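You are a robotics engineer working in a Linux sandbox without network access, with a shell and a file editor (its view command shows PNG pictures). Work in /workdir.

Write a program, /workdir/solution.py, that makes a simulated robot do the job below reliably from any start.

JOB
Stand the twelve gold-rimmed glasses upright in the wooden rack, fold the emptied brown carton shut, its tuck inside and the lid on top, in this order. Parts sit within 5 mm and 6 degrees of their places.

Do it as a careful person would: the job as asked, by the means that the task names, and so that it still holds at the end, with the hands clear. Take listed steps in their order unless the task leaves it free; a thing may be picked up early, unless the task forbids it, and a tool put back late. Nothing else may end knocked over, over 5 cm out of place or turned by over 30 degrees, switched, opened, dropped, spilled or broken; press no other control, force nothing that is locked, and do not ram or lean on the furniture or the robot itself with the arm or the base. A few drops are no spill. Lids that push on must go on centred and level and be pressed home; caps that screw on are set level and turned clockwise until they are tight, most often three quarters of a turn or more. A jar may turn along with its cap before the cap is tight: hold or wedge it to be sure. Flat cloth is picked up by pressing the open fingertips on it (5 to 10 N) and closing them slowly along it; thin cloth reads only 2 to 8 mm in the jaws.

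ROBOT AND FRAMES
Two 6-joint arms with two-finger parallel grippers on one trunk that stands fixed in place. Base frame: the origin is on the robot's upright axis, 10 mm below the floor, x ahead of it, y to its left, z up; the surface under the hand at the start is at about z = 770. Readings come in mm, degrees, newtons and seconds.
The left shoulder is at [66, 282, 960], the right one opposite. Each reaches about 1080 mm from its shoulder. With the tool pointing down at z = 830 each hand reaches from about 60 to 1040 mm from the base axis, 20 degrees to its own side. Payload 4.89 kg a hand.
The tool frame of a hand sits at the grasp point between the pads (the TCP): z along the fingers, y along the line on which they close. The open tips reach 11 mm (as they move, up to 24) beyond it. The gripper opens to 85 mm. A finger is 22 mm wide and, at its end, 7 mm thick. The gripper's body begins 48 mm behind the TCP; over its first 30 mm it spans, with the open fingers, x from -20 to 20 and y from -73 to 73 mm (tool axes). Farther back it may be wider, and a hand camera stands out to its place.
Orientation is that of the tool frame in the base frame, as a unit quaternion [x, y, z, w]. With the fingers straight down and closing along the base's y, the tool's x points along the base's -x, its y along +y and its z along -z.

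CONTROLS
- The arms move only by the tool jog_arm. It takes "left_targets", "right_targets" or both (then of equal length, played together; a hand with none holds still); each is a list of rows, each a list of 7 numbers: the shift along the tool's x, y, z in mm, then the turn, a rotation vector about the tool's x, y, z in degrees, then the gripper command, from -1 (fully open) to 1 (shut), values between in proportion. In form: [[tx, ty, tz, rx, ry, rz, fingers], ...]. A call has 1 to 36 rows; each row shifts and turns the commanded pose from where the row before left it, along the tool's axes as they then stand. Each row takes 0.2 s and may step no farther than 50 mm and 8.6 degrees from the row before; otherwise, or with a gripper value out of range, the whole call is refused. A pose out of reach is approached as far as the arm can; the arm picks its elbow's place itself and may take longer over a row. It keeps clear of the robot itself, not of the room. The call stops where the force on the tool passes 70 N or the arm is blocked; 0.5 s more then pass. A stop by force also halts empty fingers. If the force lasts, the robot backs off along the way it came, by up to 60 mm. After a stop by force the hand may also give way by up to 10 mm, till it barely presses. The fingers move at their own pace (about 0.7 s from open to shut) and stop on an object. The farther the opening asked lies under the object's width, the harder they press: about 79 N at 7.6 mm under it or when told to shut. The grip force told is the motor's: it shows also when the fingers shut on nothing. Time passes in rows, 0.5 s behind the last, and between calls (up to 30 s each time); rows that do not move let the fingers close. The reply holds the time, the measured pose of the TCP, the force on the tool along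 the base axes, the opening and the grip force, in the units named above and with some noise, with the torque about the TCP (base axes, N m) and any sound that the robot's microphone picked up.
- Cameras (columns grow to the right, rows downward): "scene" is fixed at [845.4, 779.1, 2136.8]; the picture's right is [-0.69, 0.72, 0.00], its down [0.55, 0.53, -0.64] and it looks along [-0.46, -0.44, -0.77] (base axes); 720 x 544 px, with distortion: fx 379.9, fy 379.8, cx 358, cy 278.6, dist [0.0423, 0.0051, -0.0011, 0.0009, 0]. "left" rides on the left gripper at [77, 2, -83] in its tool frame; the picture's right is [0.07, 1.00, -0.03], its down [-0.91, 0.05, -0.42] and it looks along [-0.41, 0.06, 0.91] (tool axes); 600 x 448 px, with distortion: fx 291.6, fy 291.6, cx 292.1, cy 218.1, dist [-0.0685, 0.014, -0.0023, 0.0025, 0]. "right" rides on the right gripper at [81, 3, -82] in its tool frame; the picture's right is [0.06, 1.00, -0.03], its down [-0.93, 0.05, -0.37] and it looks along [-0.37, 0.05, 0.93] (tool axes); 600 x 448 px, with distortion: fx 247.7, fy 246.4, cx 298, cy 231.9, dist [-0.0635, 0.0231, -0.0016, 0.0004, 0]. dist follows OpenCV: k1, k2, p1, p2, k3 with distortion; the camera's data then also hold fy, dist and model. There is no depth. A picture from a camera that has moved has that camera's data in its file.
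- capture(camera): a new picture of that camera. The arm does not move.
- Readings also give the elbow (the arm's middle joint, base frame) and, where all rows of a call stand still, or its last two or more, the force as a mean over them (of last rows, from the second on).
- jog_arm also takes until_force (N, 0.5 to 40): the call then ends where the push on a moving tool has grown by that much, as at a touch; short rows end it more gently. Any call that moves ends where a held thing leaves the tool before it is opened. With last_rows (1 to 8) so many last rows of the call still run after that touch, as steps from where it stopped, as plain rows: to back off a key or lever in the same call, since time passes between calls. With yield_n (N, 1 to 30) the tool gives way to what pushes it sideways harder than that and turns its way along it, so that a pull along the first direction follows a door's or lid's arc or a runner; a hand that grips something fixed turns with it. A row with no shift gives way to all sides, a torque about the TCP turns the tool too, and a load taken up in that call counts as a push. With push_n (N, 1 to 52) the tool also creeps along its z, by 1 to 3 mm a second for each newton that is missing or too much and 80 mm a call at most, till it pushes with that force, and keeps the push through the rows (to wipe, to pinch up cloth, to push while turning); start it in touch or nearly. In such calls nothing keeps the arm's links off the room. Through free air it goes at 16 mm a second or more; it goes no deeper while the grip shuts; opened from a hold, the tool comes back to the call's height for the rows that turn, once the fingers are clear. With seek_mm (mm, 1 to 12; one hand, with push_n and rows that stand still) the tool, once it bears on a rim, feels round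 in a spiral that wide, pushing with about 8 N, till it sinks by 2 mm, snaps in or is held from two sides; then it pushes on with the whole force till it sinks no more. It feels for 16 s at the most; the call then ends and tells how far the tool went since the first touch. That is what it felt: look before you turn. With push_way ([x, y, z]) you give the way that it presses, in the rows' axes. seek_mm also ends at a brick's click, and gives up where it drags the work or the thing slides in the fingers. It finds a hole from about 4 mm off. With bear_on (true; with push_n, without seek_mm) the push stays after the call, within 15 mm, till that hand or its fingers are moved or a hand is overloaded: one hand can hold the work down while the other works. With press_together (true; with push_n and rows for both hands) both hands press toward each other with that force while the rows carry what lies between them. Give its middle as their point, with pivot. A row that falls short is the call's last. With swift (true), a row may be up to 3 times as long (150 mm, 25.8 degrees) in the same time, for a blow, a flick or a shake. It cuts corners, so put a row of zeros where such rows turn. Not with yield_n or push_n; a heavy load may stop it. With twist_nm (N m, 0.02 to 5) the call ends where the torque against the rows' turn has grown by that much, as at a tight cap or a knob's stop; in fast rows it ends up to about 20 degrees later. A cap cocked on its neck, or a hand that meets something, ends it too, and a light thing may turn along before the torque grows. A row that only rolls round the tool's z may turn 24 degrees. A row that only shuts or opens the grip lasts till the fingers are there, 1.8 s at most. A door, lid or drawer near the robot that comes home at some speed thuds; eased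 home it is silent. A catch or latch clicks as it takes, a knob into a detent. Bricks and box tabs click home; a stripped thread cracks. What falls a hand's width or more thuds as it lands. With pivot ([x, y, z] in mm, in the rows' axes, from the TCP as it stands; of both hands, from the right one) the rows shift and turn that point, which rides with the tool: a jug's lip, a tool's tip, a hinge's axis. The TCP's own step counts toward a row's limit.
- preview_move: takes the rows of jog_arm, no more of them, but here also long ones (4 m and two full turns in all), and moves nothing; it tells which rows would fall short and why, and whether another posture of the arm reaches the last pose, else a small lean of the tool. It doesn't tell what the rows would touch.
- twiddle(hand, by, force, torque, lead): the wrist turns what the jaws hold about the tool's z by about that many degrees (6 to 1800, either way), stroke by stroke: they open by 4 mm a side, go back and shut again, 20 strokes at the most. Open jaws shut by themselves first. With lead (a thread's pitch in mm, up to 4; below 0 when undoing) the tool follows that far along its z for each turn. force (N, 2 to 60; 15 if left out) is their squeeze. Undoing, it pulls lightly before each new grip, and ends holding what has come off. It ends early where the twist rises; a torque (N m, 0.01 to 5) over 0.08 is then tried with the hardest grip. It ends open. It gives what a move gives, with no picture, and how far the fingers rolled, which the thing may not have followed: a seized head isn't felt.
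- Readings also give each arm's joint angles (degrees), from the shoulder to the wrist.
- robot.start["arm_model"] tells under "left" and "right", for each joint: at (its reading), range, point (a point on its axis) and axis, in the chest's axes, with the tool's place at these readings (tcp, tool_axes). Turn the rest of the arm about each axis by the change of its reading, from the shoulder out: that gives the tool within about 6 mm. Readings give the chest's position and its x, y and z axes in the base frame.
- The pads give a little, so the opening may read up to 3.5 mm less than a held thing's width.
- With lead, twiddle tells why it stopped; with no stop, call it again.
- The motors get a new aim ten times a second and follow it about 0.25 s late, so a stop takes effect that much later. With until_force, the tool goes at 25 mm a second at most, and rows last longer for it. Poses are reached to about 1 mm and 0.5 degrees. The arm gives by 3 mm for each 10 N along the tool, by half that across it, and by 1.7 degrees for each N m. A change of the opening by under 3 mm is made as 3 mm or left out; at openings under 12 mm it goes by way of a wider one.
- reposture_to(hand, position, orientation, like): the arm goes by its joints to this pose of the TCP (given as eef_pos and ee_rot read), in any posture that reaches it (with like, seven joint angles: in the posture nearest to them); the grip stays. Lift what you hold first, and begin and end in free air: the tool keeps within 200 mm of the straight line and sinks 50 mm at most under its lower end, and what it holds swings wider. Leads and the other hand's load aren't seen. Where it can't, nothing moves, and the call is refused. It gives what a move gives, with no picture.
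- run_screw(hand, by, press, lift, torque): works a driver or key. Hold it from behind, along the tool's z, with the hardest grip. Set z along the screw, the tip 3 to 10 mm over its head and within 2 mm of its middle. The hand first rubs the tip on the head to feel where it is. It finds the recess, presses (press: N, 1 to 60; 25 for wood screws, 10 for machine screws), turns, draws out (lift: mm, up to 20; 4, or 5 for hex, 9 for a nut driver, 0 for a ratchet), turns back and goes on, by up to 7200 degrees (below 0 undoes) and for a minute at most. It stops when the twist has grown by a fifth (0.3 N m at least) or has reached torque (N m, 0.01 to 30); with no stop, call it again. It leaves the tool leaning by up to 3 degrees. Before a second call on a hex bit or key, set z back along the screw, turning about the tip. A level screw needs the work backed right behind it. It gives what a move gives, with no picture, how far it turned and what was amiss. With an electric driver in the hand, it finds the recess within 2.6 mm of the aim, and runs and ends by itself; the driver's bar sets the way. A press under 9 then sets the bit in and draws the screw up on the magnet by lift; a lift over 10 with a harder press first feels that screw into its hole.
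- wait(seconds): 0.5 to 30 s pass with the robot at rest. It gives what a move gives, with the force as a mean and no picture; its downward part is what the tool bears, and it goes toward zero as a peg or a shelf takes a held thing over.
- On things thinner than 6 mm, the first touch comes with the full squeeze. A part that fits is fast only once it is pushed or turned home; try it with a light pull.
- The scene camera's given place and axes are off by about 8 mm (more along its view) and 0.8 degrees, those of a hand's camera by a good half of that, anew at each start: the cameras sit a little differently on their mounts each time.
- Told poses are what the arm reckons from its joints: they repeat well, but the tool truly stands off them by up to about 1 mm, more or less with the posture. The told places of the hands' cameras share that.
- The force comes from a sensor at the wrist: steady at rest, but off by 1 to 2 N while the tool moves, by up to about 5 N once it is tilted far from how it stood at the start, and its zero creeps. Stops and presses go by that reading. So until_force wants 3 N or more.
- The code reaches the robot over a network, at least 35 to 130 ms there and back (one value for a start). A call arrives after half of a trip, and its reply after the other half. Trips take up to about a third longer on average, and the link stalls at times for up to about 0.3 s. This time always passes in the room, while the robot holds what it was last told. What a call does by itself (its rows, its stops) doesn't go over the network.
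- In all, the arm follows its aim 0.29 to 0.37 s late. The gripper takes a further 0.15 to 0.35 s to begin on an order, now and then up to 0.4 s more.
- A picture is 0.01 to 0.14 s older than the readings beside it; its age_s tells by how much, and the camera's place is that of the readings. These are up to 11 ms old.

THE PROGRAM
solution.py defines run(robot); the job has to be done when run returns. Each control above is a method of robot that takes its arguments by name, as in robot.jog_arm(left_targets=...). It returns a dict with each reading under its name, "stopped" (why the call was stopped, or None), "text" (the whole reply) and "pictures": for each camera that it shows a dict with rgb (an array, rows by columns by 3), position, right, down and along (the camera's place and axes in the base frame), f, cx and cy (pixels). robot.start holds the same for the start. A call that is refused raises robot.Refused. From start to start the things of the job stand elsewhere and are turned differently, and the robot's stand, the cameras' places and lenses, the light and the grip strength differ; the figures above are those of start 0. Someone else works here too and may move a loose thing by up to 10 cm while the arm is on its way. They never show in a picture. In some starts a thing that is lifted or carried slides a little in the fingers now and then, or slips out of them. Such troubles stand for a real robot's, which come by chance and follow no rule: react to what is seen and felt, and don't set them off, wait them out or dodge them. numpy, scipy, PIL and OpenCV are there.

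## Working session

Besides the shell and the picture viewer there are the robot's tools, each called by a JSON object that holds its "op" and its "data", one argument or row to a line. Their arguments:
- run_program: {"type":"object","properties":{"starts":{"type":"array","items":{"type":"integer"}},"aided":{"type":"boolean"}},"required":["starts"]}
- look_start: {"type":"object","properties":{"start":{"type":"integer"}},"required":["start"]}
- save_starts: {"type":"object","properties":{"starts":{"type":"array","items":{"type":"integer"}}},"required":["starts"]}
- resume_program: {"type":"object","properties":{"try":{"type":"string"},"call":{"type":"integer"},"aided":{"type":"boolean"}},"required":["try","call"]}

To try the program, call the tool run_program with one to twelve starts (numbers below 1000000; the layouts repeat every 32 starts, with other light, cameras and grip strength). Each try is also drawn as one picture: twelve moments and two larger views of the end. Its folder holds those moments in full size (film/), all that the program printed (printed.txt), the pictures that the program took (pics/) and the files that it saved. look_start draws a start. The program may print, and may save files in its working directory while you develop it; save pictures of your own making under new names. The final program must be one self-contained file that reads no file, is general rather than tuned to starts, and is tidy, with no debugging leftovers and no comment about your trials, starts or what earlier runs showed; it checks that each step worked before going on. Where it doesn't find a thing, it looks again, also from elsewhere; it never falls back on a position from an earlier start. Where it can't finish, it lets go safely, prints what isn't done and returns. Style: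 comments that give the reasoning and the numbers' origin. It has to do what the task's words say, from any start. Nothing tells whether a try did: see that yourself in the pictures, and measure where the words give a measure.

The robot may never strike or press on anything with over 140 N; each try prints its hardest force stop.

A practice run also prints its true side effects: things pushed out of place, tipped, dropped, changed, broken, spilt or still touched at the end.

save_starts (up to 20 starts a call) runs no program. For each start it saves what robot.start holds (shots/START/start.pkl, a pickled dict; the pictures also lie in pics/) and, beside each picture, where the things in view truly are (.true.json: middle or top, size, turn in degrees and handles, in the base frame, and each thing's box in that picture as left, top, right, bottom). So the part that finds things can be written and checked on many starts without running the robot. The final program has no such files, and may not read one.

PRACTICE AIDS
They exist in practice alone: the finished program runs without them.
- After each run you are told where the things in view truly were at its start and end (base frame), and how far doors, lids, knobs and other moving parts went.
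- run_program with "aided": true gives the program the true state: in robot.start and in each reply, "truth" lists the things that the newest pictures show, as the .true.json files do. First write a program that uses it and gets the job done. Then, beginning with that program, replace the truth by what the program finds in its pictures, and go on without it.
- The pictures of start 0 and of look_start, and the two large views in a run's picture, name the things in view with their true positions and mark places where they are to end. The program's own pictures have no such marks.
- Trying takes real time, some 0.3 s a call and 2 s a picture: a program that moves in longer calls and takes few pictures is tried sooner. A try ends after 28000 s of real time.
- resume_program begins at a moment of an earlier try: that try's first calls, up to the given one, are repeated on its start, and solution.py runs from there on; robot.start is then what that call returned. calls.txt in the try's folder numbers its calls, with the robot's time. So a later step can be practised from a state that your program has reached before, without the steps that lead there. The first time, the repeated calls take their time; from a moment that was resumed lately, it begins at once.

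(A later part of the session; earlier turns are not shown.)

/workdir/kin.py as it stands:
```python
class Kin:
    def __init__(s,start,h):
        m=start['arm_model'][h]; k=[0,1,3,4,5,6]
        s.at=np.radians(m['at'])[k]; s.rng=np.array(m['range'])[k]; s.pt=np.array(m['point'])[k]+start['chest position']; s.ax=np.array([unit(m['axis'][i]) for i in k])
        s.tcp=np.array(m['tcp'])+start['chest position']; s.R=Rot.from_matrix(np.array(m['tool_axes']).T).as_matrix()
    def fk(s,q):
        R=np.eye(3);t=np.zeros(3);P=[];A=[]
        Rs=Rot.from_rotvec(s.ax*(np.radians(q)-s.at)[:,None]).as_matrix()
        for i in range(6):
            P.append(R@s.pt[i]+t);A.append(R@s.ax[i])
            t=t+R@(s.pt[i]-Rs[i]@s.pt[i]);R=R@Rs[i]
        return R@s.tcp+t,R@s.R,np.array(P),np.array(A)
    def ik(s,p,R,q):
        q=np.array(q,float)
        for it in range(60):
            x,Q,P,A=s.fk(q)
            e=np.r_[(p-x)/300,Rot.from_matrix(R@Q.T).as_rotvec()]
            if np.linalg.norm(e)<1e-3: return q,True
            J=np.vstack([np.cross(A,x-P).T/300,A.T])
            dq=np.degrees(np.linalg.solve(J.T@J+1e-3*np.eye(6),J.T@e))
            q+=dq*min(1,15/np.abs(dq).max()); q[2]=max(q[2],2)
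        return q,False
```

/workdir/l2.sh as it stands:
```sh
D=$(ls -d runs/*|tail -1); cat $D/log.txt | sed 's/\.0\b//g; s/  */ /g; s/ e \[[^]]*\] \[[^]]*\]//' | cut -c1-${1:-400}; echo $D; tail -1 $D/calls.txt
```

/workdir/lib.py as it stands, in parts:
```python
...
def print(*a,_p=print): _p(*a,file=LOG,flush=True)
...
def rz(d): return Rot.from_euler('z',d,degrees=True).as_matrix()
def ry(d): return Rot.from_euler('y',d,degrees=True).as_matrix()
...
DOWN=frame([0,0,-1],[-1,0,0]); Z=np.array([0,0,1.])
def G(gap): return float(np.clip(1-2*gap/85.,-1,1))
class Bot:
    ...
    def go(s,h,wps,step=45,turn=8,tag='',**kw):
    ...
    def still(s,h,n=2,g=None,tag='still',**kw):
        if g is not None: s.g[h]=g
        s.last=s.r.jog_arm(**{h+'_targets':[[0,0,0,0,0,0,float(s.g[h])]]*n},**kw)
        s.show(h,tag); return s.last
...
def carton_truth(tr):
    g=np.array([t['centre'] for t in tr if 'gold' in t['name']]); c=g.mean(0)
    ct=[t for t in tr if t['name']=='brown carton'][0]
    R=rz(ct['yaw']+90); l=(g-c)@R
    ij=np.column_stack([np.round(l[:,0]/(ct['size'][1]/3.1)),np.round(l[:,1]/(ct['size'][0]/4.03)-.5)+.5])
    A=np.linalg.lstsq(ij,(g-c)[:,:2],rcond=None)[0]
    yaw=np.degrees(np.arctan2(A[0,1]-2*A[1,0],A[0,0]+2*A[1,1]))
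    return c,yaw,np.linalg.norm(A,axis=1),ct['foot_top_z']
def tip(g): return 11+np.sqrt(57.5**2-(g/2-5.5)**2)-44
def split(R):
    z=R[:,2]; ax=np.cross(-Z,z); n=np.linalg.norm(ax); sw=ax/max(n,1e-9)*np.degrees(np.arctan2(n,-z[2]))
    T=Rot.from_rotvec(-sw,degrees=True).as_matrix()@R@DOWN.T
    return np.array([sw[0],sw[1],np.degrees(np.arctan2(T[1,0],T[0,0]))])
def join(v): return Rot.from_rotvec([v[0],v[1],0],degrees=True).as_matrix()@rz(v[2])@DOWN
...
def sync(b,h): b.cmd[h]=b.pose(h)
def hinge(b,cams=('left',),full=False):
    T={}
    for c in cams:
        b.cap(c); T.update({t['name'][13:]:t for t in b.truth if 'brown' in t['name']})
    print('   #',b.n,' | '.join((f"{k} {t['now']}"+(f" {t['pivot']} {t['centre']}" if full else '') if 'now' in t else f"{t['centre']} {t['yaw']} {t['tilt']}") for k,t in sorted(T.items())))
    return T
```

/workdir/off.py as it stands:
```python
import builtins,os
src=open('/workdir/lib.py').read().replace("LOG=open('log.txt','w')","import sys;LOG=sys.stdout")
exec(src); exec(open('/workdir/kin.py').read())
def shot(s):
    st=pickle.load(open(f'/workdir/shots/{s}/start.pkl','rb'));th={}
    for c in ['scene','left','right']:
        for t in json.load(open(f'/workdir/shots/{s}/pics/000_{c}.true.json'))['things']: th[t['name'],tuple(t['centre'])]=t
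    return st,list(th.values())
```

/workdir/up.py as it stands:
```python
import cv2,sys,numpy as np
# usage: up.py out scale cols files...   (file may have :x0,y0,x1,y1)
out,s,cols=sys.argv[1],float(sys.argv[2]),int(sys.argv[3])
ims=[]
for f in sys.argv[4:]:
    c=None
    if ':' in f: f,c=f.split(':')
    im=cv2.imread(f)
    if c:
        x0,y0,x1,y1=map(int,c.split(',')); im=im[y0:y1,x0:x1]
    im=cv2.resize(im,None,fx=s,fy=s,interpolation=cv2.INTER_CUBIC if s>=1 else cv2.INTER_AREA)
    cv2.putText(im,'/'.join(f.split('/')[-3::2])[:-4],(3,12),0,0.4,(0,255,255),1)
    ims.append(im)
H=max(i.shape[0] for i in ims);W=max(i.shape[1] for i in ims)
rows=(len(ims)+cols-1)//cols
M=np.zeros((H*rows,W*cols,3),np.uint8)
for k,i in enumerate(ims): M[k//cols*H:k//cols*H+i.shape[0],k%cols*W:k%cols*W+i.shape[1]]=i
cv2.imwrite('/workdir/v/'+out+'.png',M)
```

View /workdir/v/a.png

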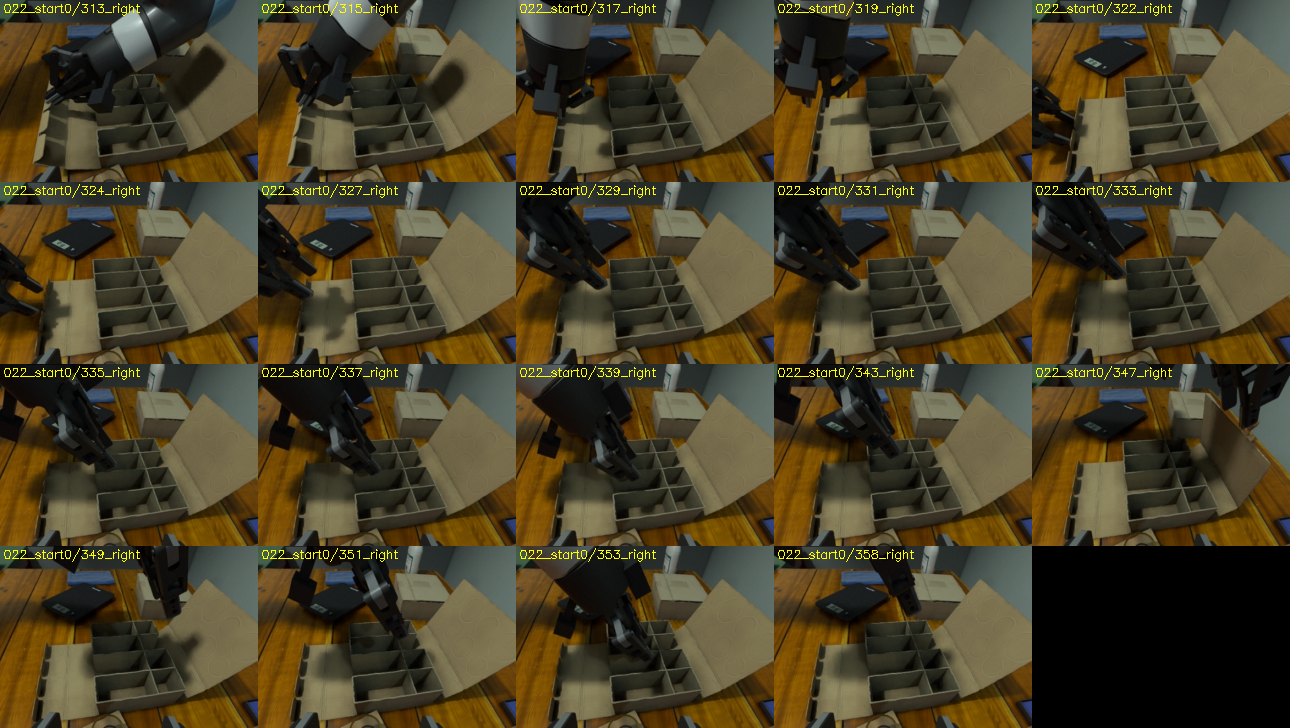

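```bash
cd /workdir && cat > t2.py <<'E'
exec(open('off.py').read())
M=np.full((4*230,8*190,3),255,np.uint8); out=[]
for s in range(32):
    st,tr=shot(s); o=np.array([s%8*190,s//8*230])
    px=lambda p:(o+[(620-p[1])/5.8,(1350-p[0])/5.8+20]).astype(int)
    for t in tr:
        if 'size' in t and 'gold' not in t['name'] and 300<t['centre'][0]<1400 and -500<t['centre'][1]<650:
            c=np.array(t['centre']); a,b=np.array(t['size'][:2])/2
            pts=np.array([px(c+rz(t['yaw'])@[i*a,j*b,0]) for i,j in((1,1),(1,-1),(-1,-1),(-1,1))])
            col=(0,0,255) if t['name']=='brown carton' else (0,150,0) if 'rack' in t['name'] else (255,0,0) if t['size'][2]>50 else (150,150,150)
            cv2.polylines(M,[pts],True,col,1)
            if t['name']=='brown carton':
                R=rz(t['yaw']+90); sc=t['size'][0]/207.2
                cv2.polylines(M,[np.array([px(c+R@[u*sc,v*sc,0]) for u,v in((-203,103),(-203,-103),(150,-103),(150,103))])],True,(150,150,255),1)
                out.append((s,int(np.linalg.norm((c+R@[26*sc,-77*sc,0])[:2]-[60,-420])),int(np.linalg.norm((c+R@[150*sc,0,0])[:2]-[60,420]))))
    cv2.putText(M,str(s),tuple(o+[2,15]),0,.5,(0,0,0)); cv2.line(M,tuple(px([340,600])),tuple(px([340,-450])),(0,0,0))
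cv2.imwrite('v/a.png',M); print(out)
E
python3 t2.py
```

```text
[(0, 910, 924), (1, 965, 951), (2, 929, 964), (3, 851, 947), (4, 991, 897), (5, 904, 910), (6, 950, 886), (7, 899, 859), (8, 944, 915), (9, 812, 804), (10, 1003, 891), (11, 900, 975), (12, 941, 910), (13, 911, 799), (14, 940, 957), (15, 912, 996), (16, 966, 856), (17, 959, 973), (18, 957, 985), (19, 933, 980), (20, 825, 944), (21, 918, 884), (22, 924, 918), (23, 961, 961), (24, 965, 941), (25, 949, 916), (26, 916, 836), (27, 830, 946), (28, 919, 911), (29, 938, 963), (30, 1003, 948), (31, 879, 819)]
```

View /workdir/v/a.png

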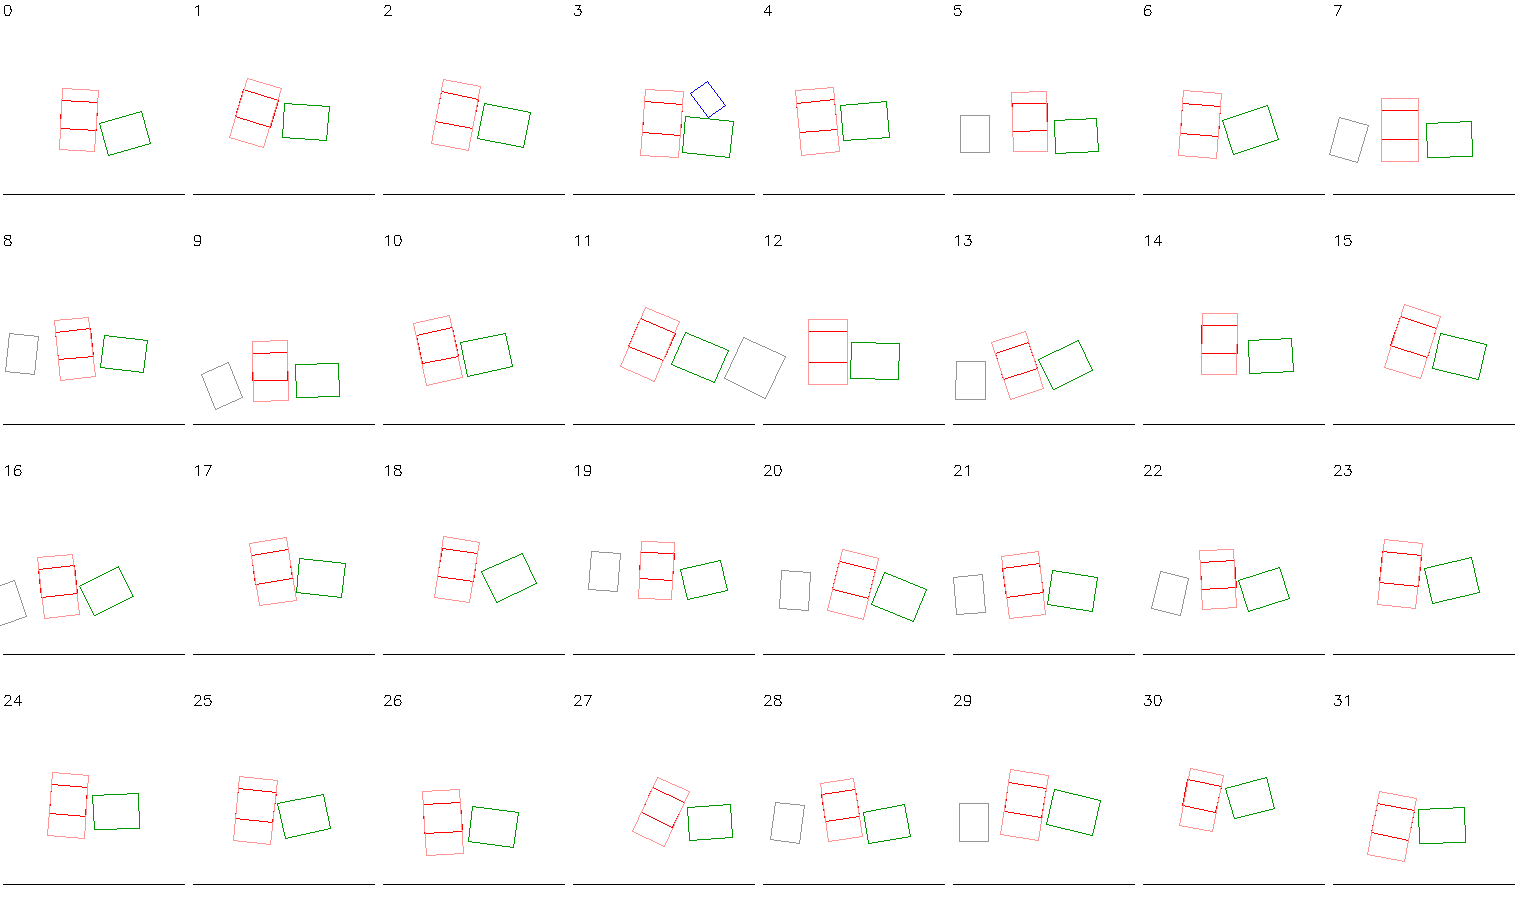

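```bash
cd /workdir && cat > e13.py <<'E'
def run(robot):
    b=Bot(robot); L,Rt='left','right'; yaw=-1.4; C=np.array([796.5,147,769.])
    def P(u,v,z): return C+rz(yaw)@[u,v,z]
    def e(a): return np.array([-np.cos(np.radians(a)),np.sin(np.radians(a))])
    def Q(w,v=0): return P(w[0],v,w[1])
    RR=rz(yaw)@ry(-30)@DOWN; g=50
    b.go(Rt,[([560,-100,980],rz(-80)@DOWN),([450,-100,950],RR,G(g))])
    F0=np.array([-81.5,2]); B0=np.array([81.5,2])
    def TT(a,f): return F0+66*e(a)+53*e(a+f)
    def pinch(a,f=0): return Q(TT(a,f)+31*e(a+f+90),25),rz(yaw)@ry(a+f)@rz(-90)@DOWN
    p,R=pinch(0); RL=R
    b.go(L,[(p+60*Z,R,G(40))]); sync(b,L)
    b.go(L,[(p,R),(p,R,1)],step=15)
    C+=[-90,20,0]
    b.go(L,[pinch(3)],step=12); b.still(L,3)
    for a in (0,24,48):
        b.go(L,[pinch(x) for x in np.linspace(a+4,a+24,6)]); b.still(L,3); print(b.last['left_torque'])
    def corner(w,x,v=-20): return Q(w,v)-RR@[x,0,tip(g)],RR
    p=corner(F0+76*e(55),-11)[0]
    b.go(Rt,[(p+[-70,0,60],RR),(p+[-40,0,0],RR)]); sync(b,Rt); hinge(b,(Rt,),True)
    b.go(Rt,[corner(F0+76*e(a),-11) for a in (55,62,70)],step=15); b.still(Rt,3)
    p,R=b.cmd[L]; b.go(L,[(p,R,G(30)),(p-45*R[:,2],R),(P(53,0,65+24+30),RL,1)]); sync(b,L); hinge(b,(L,Rt)); b.still(Rt,3)
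    b.go(L,[(P(53,0,65+24+4),RL)]); b.go(L,[(P(53,0,65+24-8),RL)],step=2,until_force=6); b.still(L,4,push_n=8,bear_on=True)
    def arc(a):
        n=e(a-90); n3=rz(yaw)@[n[0],0,n[1]]; x=-11*np.clip((118-a)/20,-1,1)
        return corner(F0+76*e(a),x)
    for a,z in ((70,80),(80,89),(89,96),(96,104),(104,110)):
        b.go(Rt,[corner(F0+79*e(x),-11) for x in np.linspace(a,z,4)]); b.still(Rt,3); hinge(b,(L,Rt))
    b.go(Rt,[corner(np.array([-50,76]),11)],step=4); b.still(Rt,3); hinge(b,(L,Rt))
    b.go(Rt,[corner(np.array([-50,62]),11)],step=2,until_force=8); b.still(Rt,4,push_n=10); print(b.last['text'][-300:]); hinge(b,(L,Rt),True)
    sync(b,Rt); p=b.cmd[Rt][0]
    for k in (6,14): b.go(Rt,[(p+k*Z,RR)],step=2); b.still(Rt,3); hinge(b,(L,Rt))
E
cat lib.py e13.py > solution.py
```

```text
(no output)
```

{"op": "resume_program", "data": {
  "try": "runs/019_start0",
  "call": 261,
  "aided": true
}}

```text
start 0: the program crashed; ended at 544 s after 12 calls; force stops 0; side effects: dozen carton tuck is still touched; picture: runs/023_start0/film.png
truly, at the start (base frame, mm): wooden glass rack middle [694.0, -105.0, 778.0], turned -74.0 degrees; gold-rimmed shot glass middle [853.0, 236.0, 803.0], turned -93.0 degrees; gold-rimmed shot glass middle [850.0, 185.0, 803.0], turned -93.0 degrees; gold-rimmed shot glass middle [848.0, 134.0, 803.0], turned -93.0 degrees; gold-rimmed shot glass middle [845.0, 82.0, 803.0], turned -93.0 degrees; gold-rimmed shot glass middle [800.0, 239.0, 803.0], turned -93.0 degrees; gold-rimmed shot glass middle [798.0, 188.0, 803.0], turned -93.0 degrees; gold-rimmed shot glass middle [795.0, 136.0, 803.0], turned -93.0 degrees; gold-rimmed shot glass middle [792.0, 85.0, 803.0], turned -93.0 degrees; gold-rimmed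 shot glass middle [748.0, 242.0, 803.0], turned -93.0 degrees; gold-rimmed shot glass middle [745.0, 190.0, 803.0], turned -93.0 degrees; gold-rimmed shot glass middle [742.0, 139.0, 803.0], turned -93.0 degrees; gold-rimmed shot glass middle [739.0, 88.0, 803.0], turned -93.0 degrees; brown carton middle [796.0, 162.0, 802.0], turned -93.0 degrees; kitchen scale tare button middle [664.0, 374.0, 789.0], slid to -0.0 (shut 0.0, open 2.0); brown carton slotted tuck middle [604.0, 172.0, 782.0], turned to 40.0 degrees (shut 0.0, open 80.0)
truly, at the end (base frame, mm): wooden glass rack middle [694.0, -105.0, 778.0], turned -74.0 degrees; gold-rimmed shot glass middle [687.0, -76.0, 809.0], turned -94.0 degrees; gold-rimmed shot glass middle [719.0, -196.0, 809.0], turned 65.0 degrees; gold-rimmed shot glass middle [645.0, -153.0, 809.0], turned -94.0 degrees; gold-rimmed shot glass middle [659.0, -212.0, 809.0], turned 70.0 degrees; gold-rimmed shot glass middle [702.0, -136.0, 809.0], turned 63.0 degrees; gold-rimmed shot glass middle [625.0, -93.0, 809.0], turned -94.0 degrees; gold-rimmed shot glass middle [780.0, -178.0, 809.0], turned 64.0 degrees; gold-rimmed shot glass middle [726.0, 0.0, 809.0], turned -94.0 degrees; gold-rimmed shot glass middle [611.0, -34.0, 809.0], turned -94.0 degrees; gold-rimmed shot glass middle [763.0, -118.0, 809.0], turned 65.0 degrees; gold-rimmed shot glass middle [666.0, -17.0, 809.0], turned -94.0 degrees; gold-rimmed shot glass middle [745.0, -58.0, 809.0], turned 68.0 degrees; brown carton middle [709.0, 166.0, 803.0], turned -92.0 degrees; brown carton slotted tuck middle [596.0, 170.0, 886.0], turned to -0.4 degrees (shut 0.0, open 80.0); brown carton top flap middle [595.0, 170.0, 858.0], turned to 85.4 degrees (shut 0.0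, open 100.0)
truly, parts that move: kitchen scale tare button slides from 0 (shut) to 2 (open) mm: -0 at the start, -0 to -0 on the way, -0 at the end; brown carton slotted tuck turns from 0 (shut) to 80 (open) degrees: 40 at the start, -0.9 to 40.1 on the way, -0.4 at the end; brown carton top flap turns from 0 (shut) to 100 (open) degrees: 88.1 at the start, 85.4 to 91.2 on the way, 85.4 at the end
Traceback (most recent call last):
  File "solution.py", line 122, in run
    b.go(Rt,[(p+[-70,0,60],RR),(p+[-40,0,0],RR)]); sync(b,Rt); hinge(b,(Rt,),True)
    ~~~~^^^^^^^^^^^^^^^^^^^^^^^^^^^^^^^^^^^^^^^^^
  File "solution.py", line 57, in go
    if 'out of reach' in s.last['text']: s.show(h,'REACH'); raise Exception('reach')
                                                            ^^^^^^^^^^^^^^^^^^^^^^^^
Exception: reach
```

```bash
cd /workdir && bash l2.sh 420 | grep -v "^go.*[0-9] $"; D=$(ls -d runs/*|tail -1); python3 up.py a .42 6 $(ls $D/pics/*.png|tail -18)
```

```text
still l t 532.1 [509. 197.1 808.5] F [0.69, 0.48, -0.2] gap 1.5 72 
still l t 535.5 [530.5 197.2 847.9] F [0.47, -0.11, -0.59] gap 1.5 71.2 
[0.03, 0.11, -0.01]
still l t 538.9 [569.7 196. 880.6] F [0.5, -0.36, -0.06] gap 1.5 71 
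[0.01, 0.05, -0.02]
still l t 542.4 [619.2 194.1 893.6] F [1.05, -0.87, -0.03] gap 1.5 71.4 
[0.07, 0.06, -0.12]
REACH r t 544.1 [482.4 91. 917. ] F [-0.7, -2.4, 0.3] gap 50.5 0.1 {'right hand out of reach, approached as far as the arm can': 'row 5 (row 5: the arm would meet the other arm; short by 19 mm and 0 degrees)'}
runs/023_start0
273 544.1 s jog_armls: cannot access 'runs/023_start0/pics/*.png': No such file or directory
Traceback (most recent call last):
  File "/workdir/up.py", line 14, in <module>
    H=max(i.shape[0] for i in ims);W=max(i.shape[1] for i in ims)
ValueError: max() iterable argument is empty
```

View /workdir/v/a.png

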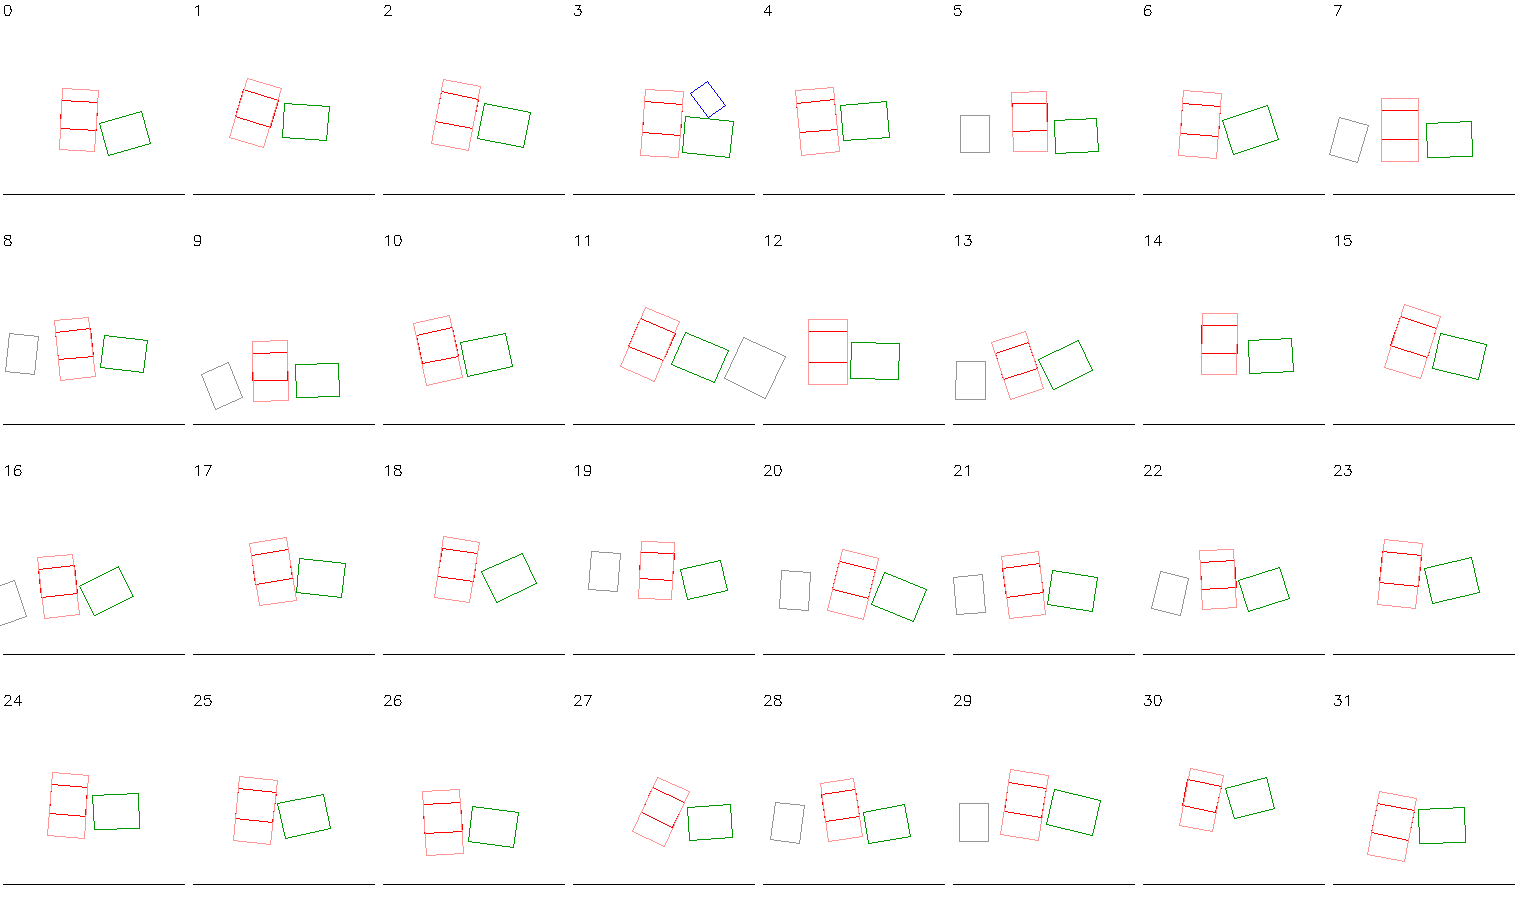

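```bash
cd /workdir && cat >> off.py <<'E'
def links(K,q):
    x,R,P,A=K.fk(q); E=P[2]+A[2]*((P[1]-P[2])@A[2])
    return dict(upper=(P[1],E),elbow=(E,P[2]),fore=(P[2],P[3]),w1=(P[3],P[4]),w2=(P[4],P[5]),w3=(P[5],x-R[:,2]*60),cam=(x+R@[77,0,-83],x+R@[77,0,-100]))
def segd(a,b):
    t=np.linspace(0,1,25)[:,None]; A=a[0]+t*(a[1]-a[0]); B=b[0]+t*(b[1]-b[0]); return np.linalg.norm(A[:,None]-B,axis=2).min()
def solve(K,st,h,p,R):
    q=np.array(st[h+'_joint angles'])[[0,1,3,4,5,6]]; p0=np.array(st[h+'_eef_pos']); a=split(Rot.from_quat(st[h+'_ee_rot']).as_matrix()); e=split(R)
    for t in np.linspace(0,1,8)[1:]: q,ok=K.ik(p0+t*(np.array(p)-p0),join(a+t*(e-a)),q)
    return q,ok
E
cat > t1.py <<'E'
exec(open('off.py').read())
st,tr=shot(0); KL,KR=Kin(st,'left'),Kin(st,'right')
ql,_=solve(KL,st,'left',[619.2,194.1,893.6],rz(-1.4)@ry(72)@rz(-90)@DOWN); qr,_=solve(KR,st,'right',[484,100,915],rz(-1.4)@ry(-30)@DOWN)
A,B=links(KL,ql),links(KR,qr); print(ql,qr)
for k in A: print(k,A[k][1].round(),B[k][1].round())
print(sorted([(int(segd(A[a],B[b])),a,b) for a in A for b in B])[:8])
E
python3 t1.py; python3 up.py a 1.6 1 $(ls runs/023_start0/film/*.png | grep -v left | grep -v right| tail -1):150,100,520,500; ls runs/023_start0/film
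```

```text
[  6.98  67.6   30.98  26.66  84.69 -88.27] [ 47.09  27.1  102.41 150.46 111.99  44.39]
upper [ 433.  235. 1122.] [  91. -184. 1338.]
elbow [ 449.  365. 1122.] [ 187. -273. 1338.]
fore [ 834.  318. 1063.] [ 392.  -52. 1089.]
w1 [ 818.  192. 1063.] [ 299.   35. 1089.]
w2 [754. 191. 937.] [ 413.  102. 1038.]
w3 [676. 193. 912.] [454. 101. 967.]
cam [716. 269. 924.] [367. 103. 963.]
[(154, 'upper', 'w2'), (154, 'upper', 'w3'), (158, 'elbow', 'w2'), (158, 'elbow', 'w3'), (189, 'upper', 'cam'), (215, 'upper', 'w1'), (217, 'elbow', 'cam'), (243, 'elbow', 'w1')]
00_516s.png
01_516s.png
02_516s.png
03_544s.png
04_544s.png
05_544s.png
06_544s.png
07_544s.png
08_544s.png
09_544s.png
10_544s.png
11_544s.png
```

View /workdir/v/a.png

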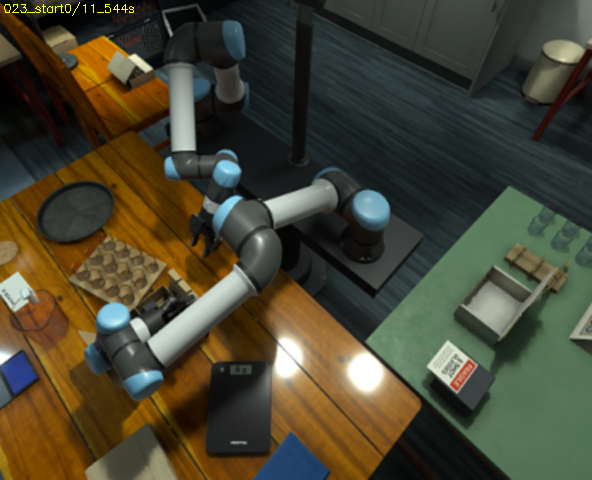

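```bash
cd /workdir && cat > t1.py <<'E'
exec(open('off.py').read())
def e(a): return np.array([-np.cos(np.radians(a)),0,np.sin(np.radians(a))])
Y=np.array([0,1.,0])
for s in (0,3,9,10,11,13,15,16,20,27,30,4):
    st,tr=shot(s); KL,KR=Kin(st,'left'),Kin(st,'right')
    t=[t for t in tr if t['name']=='brown carton'][0]; Rc=rz(t['yaw']+90); sc=t['size'][0]/207.2; C=np.array([*t['centre'][:2],t['foot_top_z'][0]])
    C=C-Rc[:,0]*max(0,(C[0]-680)/Rc[0,0]); P=lambda w:C+Rc@np.array(w)*sc
    RR=Rc@join([30,-30,0]); F0=np.array([-81.5,0,2]); o=[]
    for (pl,Rl),pr in (((P(F0+119*e(68)+31*e(158)+77*Y),Rc@ry(68)@rz(-90)@DOWN),P([-150,-50,70])),((P([53,51,89]),Rc@rz(-90)@DOWN),P([-112,-50,70])),((P([53,51,89]),Rc@rz(-90)@DOWN),P([-50,-50,70])),((P([165,30,200]),Rc@rz(-90)@DOWN),P([-65,-50,70])),((P([-20,40,94]),Rc@rz(-90)@DOWN),P([-65,-50,70]))):
        ql,k1=solve(KL,st,'left',pl,Rl); qr,k2=solve(KR,st,'right',pr-RR[:,2]*24,RR); A,B=links(KL,ql),links(KR,qr)
        d=min((int(segd(A[a],B[b])),a,b) for a in A for b in B); d2=min(int(segd(A[a],B[b])) for a in ('upper','elbow') for b in B)
        o.append(f"{d[0]} {d[1]}-{d[2]} {d2} el {ql[2]:.0f},{qr[2]:.0f} z{B['fore'][1][2]-C[2]:.0f}"+('' if k1 and k2 else 'NO'))
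    print(s,t['yaw']+90,' | '.join(o))
print(RR[:,2])
E
python3 t1.py
```

```text
0 -3.0 223 w3-w3 306 el 52,113 z199 | 249 w3-w3 399 el 84,109 z199 | 201 w3-w3 419 el 84,102 z200 | 321 w3-w3 376 el 46,104 z199 | 156 w3-w3 417 el 97,104 z199
3 -4.0 235 w3-w3 339 el 48,125 z205 | 266 w3-w3 426 el 78,120 z206 | 214 w3-w3 420 el 78,112 z206 | 345 w3-w3 370 el 30,114 z206 | 165 w3-w3 419 el 92,114 z206
9 1.0 221 w3-w3 336 el 55,117 z198 | 245 w3-w3 423 el 86,112 z199 | 198 w3-w3 421 el 86,104 z199 | 316 w3-w3 406 el 51,106 z199 | 154 w3-w3 419 el 98,106 z199
10 12.0 228 w3-w3 345 el 66,105 z204 | 255 w3-w3 410 el 91,99 z204 | 206 w3-w3 427 el 91,89 z205 | 331 w3-w3 405 el 57,91 z204 | 160 w3-w3 422 el 103,91 z204
11 -23.0 202 upper-w2 202 el 49,95 z208 | 257 w1-w3 287 el 81,95 z207 | 209 w3-w3 333 el 81,92 z205 | 275 upper-w1 275 el 40,93 z206 | 162 w3-w3 347 el 96,93 z206
13 18.0 223 w3-w3 391 el 67,109 z205 | 248 w3-w3 450 el 92,103 z205 | 200 w3-w3 439 el 92,92 z206 | 320 w3-w3 446 el 60,95 z206 | 156 w3-w3 435 el 102,95 z206
15 -18.0 231 upper-w2 231 el 49,103 z207 | 263 w2-w3 319 el 81,102 z206 | 212 w3-w3 362 el 81,98 z205 | 296 upper-w2 296 el 37,99 z205 | 164 w3-w3 378 el 96,99 z205
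16 6.0 223 w3-w3 312 el 62,101 z199 | 248 w3-w3 382 el 91,96 z199 | 200 w3-w3 413 el 91,87 z200 | 320 w3-w3 379 el 58,89 z200 | 156 w3-w3 410 el 103,89 z200
20 -14.0 229 w3-w3 275 el 41,119 z202 | 257 w3-w3 388 el 76,116 z202 | 207 w3-w3 404 el 76,110 z202 | 330 elbow-w2 330 el 29,112 z202 | 161 w3-w3 403 el 91,112 z202
27 -25.0 215 upper-w2 215 el 38,106 z202 | 245 w3-w3 331 el 77,105 z201 | 198 w3-w3 370 el 77,102 z199 | 308 upper-w2 308 el 39,103 z200 | 154 w3-w3 383 el 92,103 z200
30 -11.0 216 w3-w3 230 el 55,88 z197 | 239 w3-w3 304 el 89,86 z196 | 193 w3-w3 345 el 89,81 z196 | 307 w3-w3 312 el 58,82 z196 | 151 w3-w3 353 el 102,82 z196
4 5.0 232 w3-w3 302 el 63,102 z204 | 261 w3-w3 370 el 90,96 z204 | 210 w3-w3 405 el 90,87 z204 | 339 w3-w3 364 el 52,90 z204 | 163 w3-w3 413 el 103,90 z204
[ 0.43  0.52 -0.74]
```

```bash
cd /workdir && python3 - <<'E'
s=open('e13.py').read()
s=s.replace("RR=rz(yaw)@ry(-30)@DOWN; g=50","RR=rz(yaw)@join([30,-30,0]); g=0").replace("31*e(a+f+90),25)","31*e(a+f+90),70)")
s=s.replace("    def corner(w,x,v=-20): return Q(w,v)-RR@[x,0,tip(g)],RR","""    V=np.array([[a*x,c*y,z] for x,y,z in((11,6.5,24),(7.5,13.5,18)) for a in(-1,1) for c in(-1,1)])@RR.T
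    def corner(w,x,v=-35):
        n=rz(yaw)@[-1,0,0] if x<0 else Z
        return Q(w,v)-V[np.argmin(V@n)],RR""")
s=s.replace("P(53,0,","P(53,51.3,").replace("C+=[-90,20,0]","C+=[-110,20,0]").replace("    for a in (0,24,48):\n        b.go(L,[pinch(x) for x in np.linspace(a+4,a+24,6)]); b.still(L,3); print(b.last['left_torque'])","    b.go(L,[pinch(x) for x in np.linspace(4,72,18)])")
open('e13.py','w').write(s)
E
cat lib.py e13.py > solution.py
```

```text
(no output)
```

{"op": "resume_program", "data": {
  "try": "runs/019_start0",
  "call": 261,
  "aided": true
}}

```text
start 0: the program ran to its end; ended at 584 s after 53 calls; force stops 0; side effects: dozen carton is still touched; dozen carton flap is still touched; picture: runs/024_start0/film.png
truly, at the start (base frame, mm): wooden glass rack middle [694.0, -105.0, 778.0], turned -74.0 degrees; gold-rimmed shot glass middle [853.0, 236.0, 803.0], turned -93.0 degrees; gold-rimmed shot glass middle [850.0, 185.0, 803.0], turned -93.0 degrees; gold-rimmed shot glass middle [848.0, 134.0, 803.0], turned -93.0 degrees; gold-rimmed shot glass middle [845.0, 82.0, 803.0], turned -93.0 degrees; gold-rimmed shot glass middle [800.0, 239.0, 803.0], turned -93.0 degrees; gold-rimmed shot glass middle [798.0, 188.0, 803.0], turned -93.0 degrees; gold-rimmed shot glass middle [795.0, 136.0, 803.0], turned -93.0 degrees; gold-rimmed shot glass middle [792.0, 85.0, 803.0], turned -93.0 degrees; gold-rimmed shot glass middle [748.0, 242.0, 803.0], turned -93.0 degrees; gold-rimmed shot glass middle [745.0, 190.0, 803.0], turned -93.0 degrees; gold-rimmed shot glass middle [742.0, 139.0, 803.0], turned -93.0 degrees; gold-rimmed shot glass middle [739.0, 88.0, 803.0], turned -93.0 degrees; brown carton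 middle [796.0, 162.0, 802.0], turned -93.0 degrees; kitchen scale tare button middle [664.0, 374.0, 789.0], slid to -0.0 (shut 0.0, open 2.0); brown carton slotted tuck middle [604.0, 172.0, 782.0], turned to 40.0 degrees (shut 0.0, open 80.0)
truly, at the end (base frame, mm): wooden glass rack middle [694.0, -106.0, 778.0], turned -74.0 degrees; gold-rimmed shot glass middle [687.0, -76.0, 809.0], turned -94.0 degrees; gold-rimmed shot glass middle [719.0, -196.0, 809.0], turned 65.0 degrees; gold-rimmed shot glass middle [645.0, -153.0, 809.0], turned -94.0 degrees; gold-rimmed shot glass middle [659.0, -212.0, 809.0], turned 70.0 degrees; gold-rimmed shot glass middle [702.0, -136.0, 809.0], turned 63.0 degrees; gold-rimmed shot glass middle [625.0, -93.0, 809.0], turned -94.0 degrees; gold-rimmed shot glass middle [780.0, -178.0, 809.0], turned 64.0 degrees; gold-rimmed shot glass middle [726.0, 0.0, 809.0], turned -94.0 degrees; gold-rimmed shot glass middle [611.0, -34.0, 809.0], turned -94.0 degrees; gold-rimmed shot glass middle [763.0, -118.0, 809.0], turned 65.0 degrees; gold-rimmed shot glass middle [666.0, -17.0, 809.0], turned -94.0 degrees; gold-rimmed shot glass middle [745.0, -58.0, 809.0], turned 68.0 degrees; brown carton middle [694.0, 166.0, 802.0], turned -91.0 degrees; brown carton top flap middle [623.0, 166.0, 841.0], turned to 0.6 degrees (shut 0.0, open 100.0); brown carton slotted tuck middle [651.0, 166.0, 838.0], turned to 0.3 degrees (shut 0.0, open 80.0)
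truly, parts that move: kitchen scale tare button slides from 0 (shut) to 2 (open) mm: -0 at the start, -0 to -0 on the way, -0 at the end; brown carton slotted tuck turns from 0 (shut) to 80 (open) degrees: 40 at the start, -0.8 to 40.1 on the way, 0.3 at the end; brown carton top flap turns from 0 (shut) to 100 (open) degrees: 88.1 at the start, -0 to 91.2 on the way, 0.6 at the end
```

```bash
cd /workdir && bash l2.sh 420 | grep -v "^go.*[0-9] $"; D=$(ls -d runs/*|tail -1); rm v/a.png; python3 up.py a .42 6 $(ls $D/pics/*.png|tail -24)
```

```text
still l t 532.7 [490.2 240.8 808.4] F [0.79, 0.56, -0.12] gap 1.5 71.7 
 # 1 [689, 165, 802] -91 0 | slotted tuck -0.7 [567, 168, 883] [576, 168, 886] | top flap 85.3 [583, 168, 832] [575, 168, 858]
still r t 542.9 [556.5 130.8 857.4] F [-0.77, -2.7, -0.5] gap 0 63.4 
 # 3 [692, 165, 802] -91 0 | slotted tuck 0.3 | top flap 85.4
still r t 548.7 [556.5 130.9 857.4] F [-0.7, -2.58, -0.73] gap 0 63.1 
go l t 551.3 [741.2 216.3 857.5] F [1.2, 0.5, 0.2] gap 0 69.2 stopped in row 5 (left hand): the force on the tool changed by as much as was asked; the commanded pose now lies on the row's line, as far along as the tool got {'stopped in row 5 (left hand)': "the force on the tool changed by as much as was asked; the commanded pose now lies on the row's line, as far along as the tool got"}
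still l t 552.9 [741.2 216.4 856.4] F [0.84, -0.22, 6.25] gap 0 69 {'left_still pressing with': 8}
go r t 554.5 [568.3 130.5 863.9] F [-0.7, -2.1, -0.8] gap 0 63.6 {'left_still pressing with': 8}
still r t 555.9 [568.3 130.4 863.9] F [-1.02, -2.41, -0.59] gap 0 63.4 {'left_still pressing with': 8}
 # 5 [694, 166, 802] -91 0 | slotted tuck 0.3 | top flap 85.2
go r t 557.7 [580.8 129.8 865.4] F [-0.2, -3.1, -0.3] gap 0 63.4 {'left_still pressing with': 8}
still r t 559.1 [580.9 130.6 865.2] F [-0.64, -2.95, 0.09] gap 0 63.7 {'left_still pressing with': 8}
 # 7 [694, 166, 802] -91 0 | slotted tuck 0.3 | top flap 85.2
go r t 561 [590.8 130.1 864.4] F [-0.8, -3, -0.2] gap 0 63.1 {'left_still pressing with': 8, 'heard': 'thud'}
still r t 562.4 [590.8 130.3 864.5] F [-0.72, -2.84, -0.26] gap 0 62.7 {'left_still pressing with': 8}
 # 9 [694, 166, 802] -91 0 | slotted tuck 0.3 | top flap 85.1
go r t 564.2 [601.2 129.8 863.3] F [-1, -2.3, 0.3] gap 0 62.8 {'left_still pressing with': 8}
still r t 565.6 [601.1 129.7 863.1] F [-0.91, -2.24, 0.06] gap 0 63 {'left_still pressing with': 8}
 # 11 [694, 166, 802] -91 0 | slotted tuck 0.3 | top flap 47
go r t 567.6 [608.1 129.7 860.6] F [-2.6, -2.4, 1.6] gap 0 63 {'left_still pressing with': 8}
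still r t 569 [608.3 129.6 860.6] F [-2.56, -2.5, 1.64] gap 0 63.3 {'left_still pressing with': 8}
 # 13 [694, 166, 802] -91 0 | slotted tuck 0.3 | top flap 27.2
go r t 571.5 [632.6 125.7 870.5] F [-0.8, -2.7, 0.4] gap 0 62.9 {'left_still pressing with': 8}
still r t 572.8 [632.5 125.6 870.4] F [-0.59, -2.69, 0] gap 0 62.7 {'left_still pressing with': 8}
 # 15 [695, 166, 802] -91 0 | slotted tuck 0.3 | top flap 20.7
go r t 575.5 [633.5 125.9 860.6] F [0.7, -2.8, 7.4] gap 0 62.8 {'left_still pressing with': 8, 'heard': 'thud'}
still r t 577.1 [633.6 125.9 860.6] F [-1.04, -4.11, 8.45] gap 0 63.2 {'left_still pressing with': 8}
ght_grasp_force: 63.2
right_joint angles: [31.3, 42.7, 0, 97.5, 182.1, 81.7, 36.1]
right_elbow: [302.9, -265.1, 1273]
right joints allow a turn about the tool's z of: [140, -210]
chest position: [-0.4, -0.1, 960]
chest axes: [[1, 0, 0.0003], [0, 1, 0.0001], [-0.0003, -0.0001, 1]]
 # 17 [694, 166, 802] -91 0 | slotted tuck 0.3 [666, 166, 837] [666, 166, 826] | top flap -0 [613, 167, 837] [639, 166, 837]
go r t 578.8 [633.2 126. 862.3] F [-0.6, -2.7, -0.3] gap 0 63.3 {'left_still pressing with': 8}
still r t 580.2 [633.3 126. 862.5] F [-0.78, -2.6, -0.39] gap 0 63.2 {'left_still pressing with': 8}
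 # 19 [694, 166, 802] -91 0 | slotted tuck 0.3 | top flap -0
go r t 582 [633.6 126.4 870.2] F [-0.5, -2.4, -0.2] gap 0 62.8 {'left_still pressing with': 8}
still r t 583.5 [633.6 126.4 870.3] F [-0.44, -2.55, -0.26] gap 0 63.3 {'left_still pressing with': 8}
 # 21 [694, 166, 802] -91 0 | slotted tuck 0.3 | top flap 0.6
runs/024_start0
314 583.7 s capture
```

View /workdir/v/a.png

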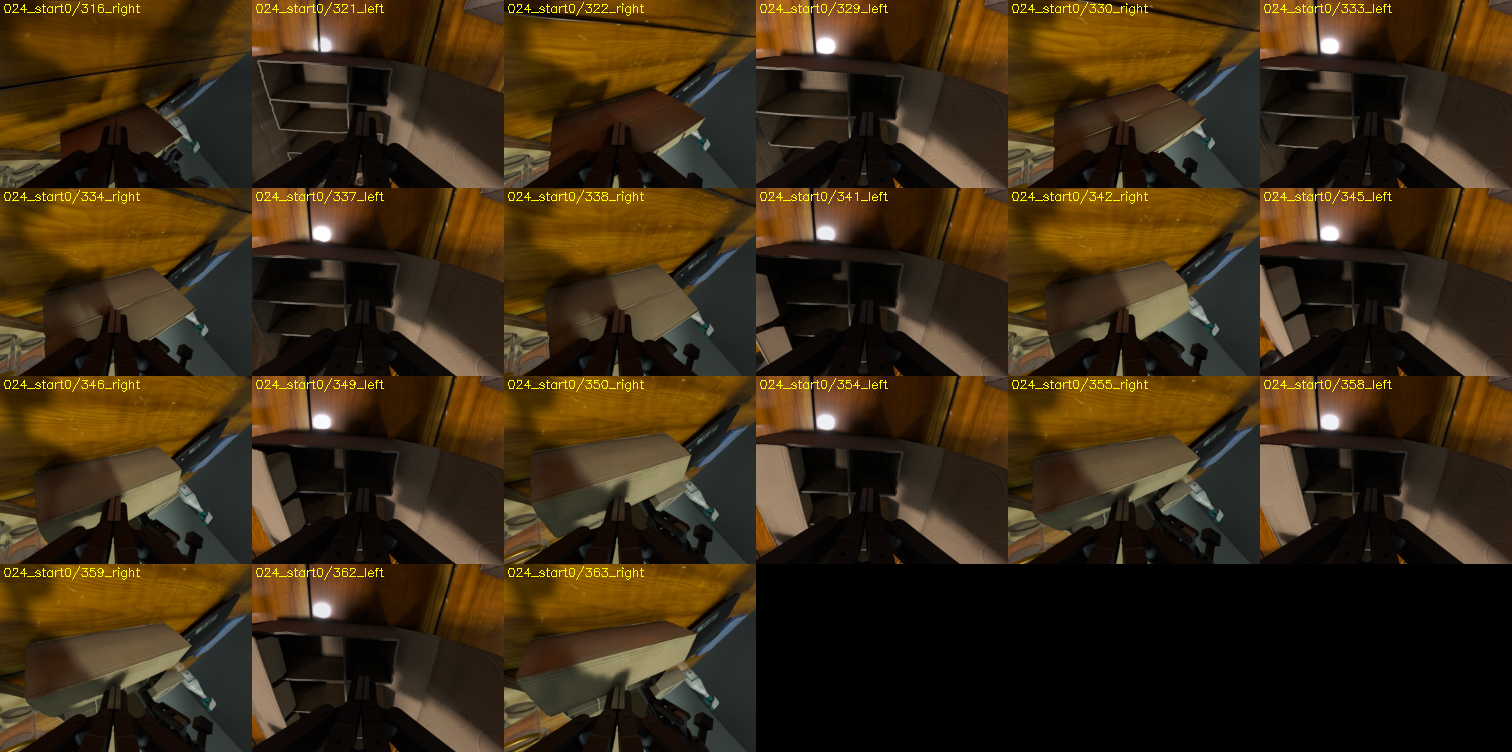

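```bash
cd /workdir && cat > e14.py <<'E'
def run(robot):
    b=Bot(robot); L,Rt='left','right'; yaw=-1.4; C=np.array([694.3,166,769.]); b.g={L:1,Rt:1}
    def P(u,v,z): return C+rz(yaw)@[u,v,z]
    def e(a): return np.array([-np.cos(np.radians(a)),np.sin(np.radians(a))])
    def Q(w,v=0): return P(w[0],v,w[1])
    RR=rz(yaw)@join([30,-30,0]); RL=rz(yaw-90)@DOWN; B0=np.array([81.5,2])
    H=np.array([[a*x,c*y,z] for x,y,z in((11,6.5,24),(7.5,13.5,18)) for a in(-1,1) for c in(-1,1)])
    def on(R,w,n,v):
        V=H@R.T; return Q(w,v)-V[np.argmin(V@rz(yaw)@[n[0],0,n[1]])],R
    b.go(L,[(b.cmd[L][0]+130*Z,RL)]); sync(b,L)
    b.go(Rt,[on(RR,[-50,82],[0,1],-35),on(RR,[-88,80],[0,1],-35),on(RR,[-88,71],[0,1],-35),on(RR,[-68,67],[0,1],-35)],step=5); b.still(Rt,3)
    T=hinge(b,(L,Rt),True); a0=T['back wall']['now']
    def lid(a,l): return on(RL,B0+68*e(90+a)+97*e(l+a),e(l+a+90),40)
    p=lid(a0,75)[0]
    b.go(L,[(np.r_[p[:2],769+225],RL),(p,RL)])
    b.go(L,[lid(a0,l) for l in np.linspace(75,30,8)]); b.still(L,3); hinge(b,(L,))
    b.go(L,[lid(a0,l) for l in np.linspace(30,45,8)]); b.still(L,3); hinge(b,(L,))
    b.go(L,[lid(a0,l) for l in np.linspace(45,0,8)]); b.still(L,3); hinge(b,(L,))
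    b.go(L,[lid(a,0) for a in np.linspace(a0,20,8)]); b.still(L,3); hinge(b,(L,))
    b.go(L,[lid(a,0) for a in np.linspace(20,2,8)]); b.still(L,3); hinge(b,(L,))
    b.still(L,5,push_n=8); hinge(b,(L,Rt),True); sync(b,L); p=b.cmd[L][0]
    for k in (6,16): b.go(L,[(p+k*Z,RL)],step=2); b.still(L,3); hinge(b,(L,))
E
cat lib.py e14.py > solution.py
```

```text
(no output)
```

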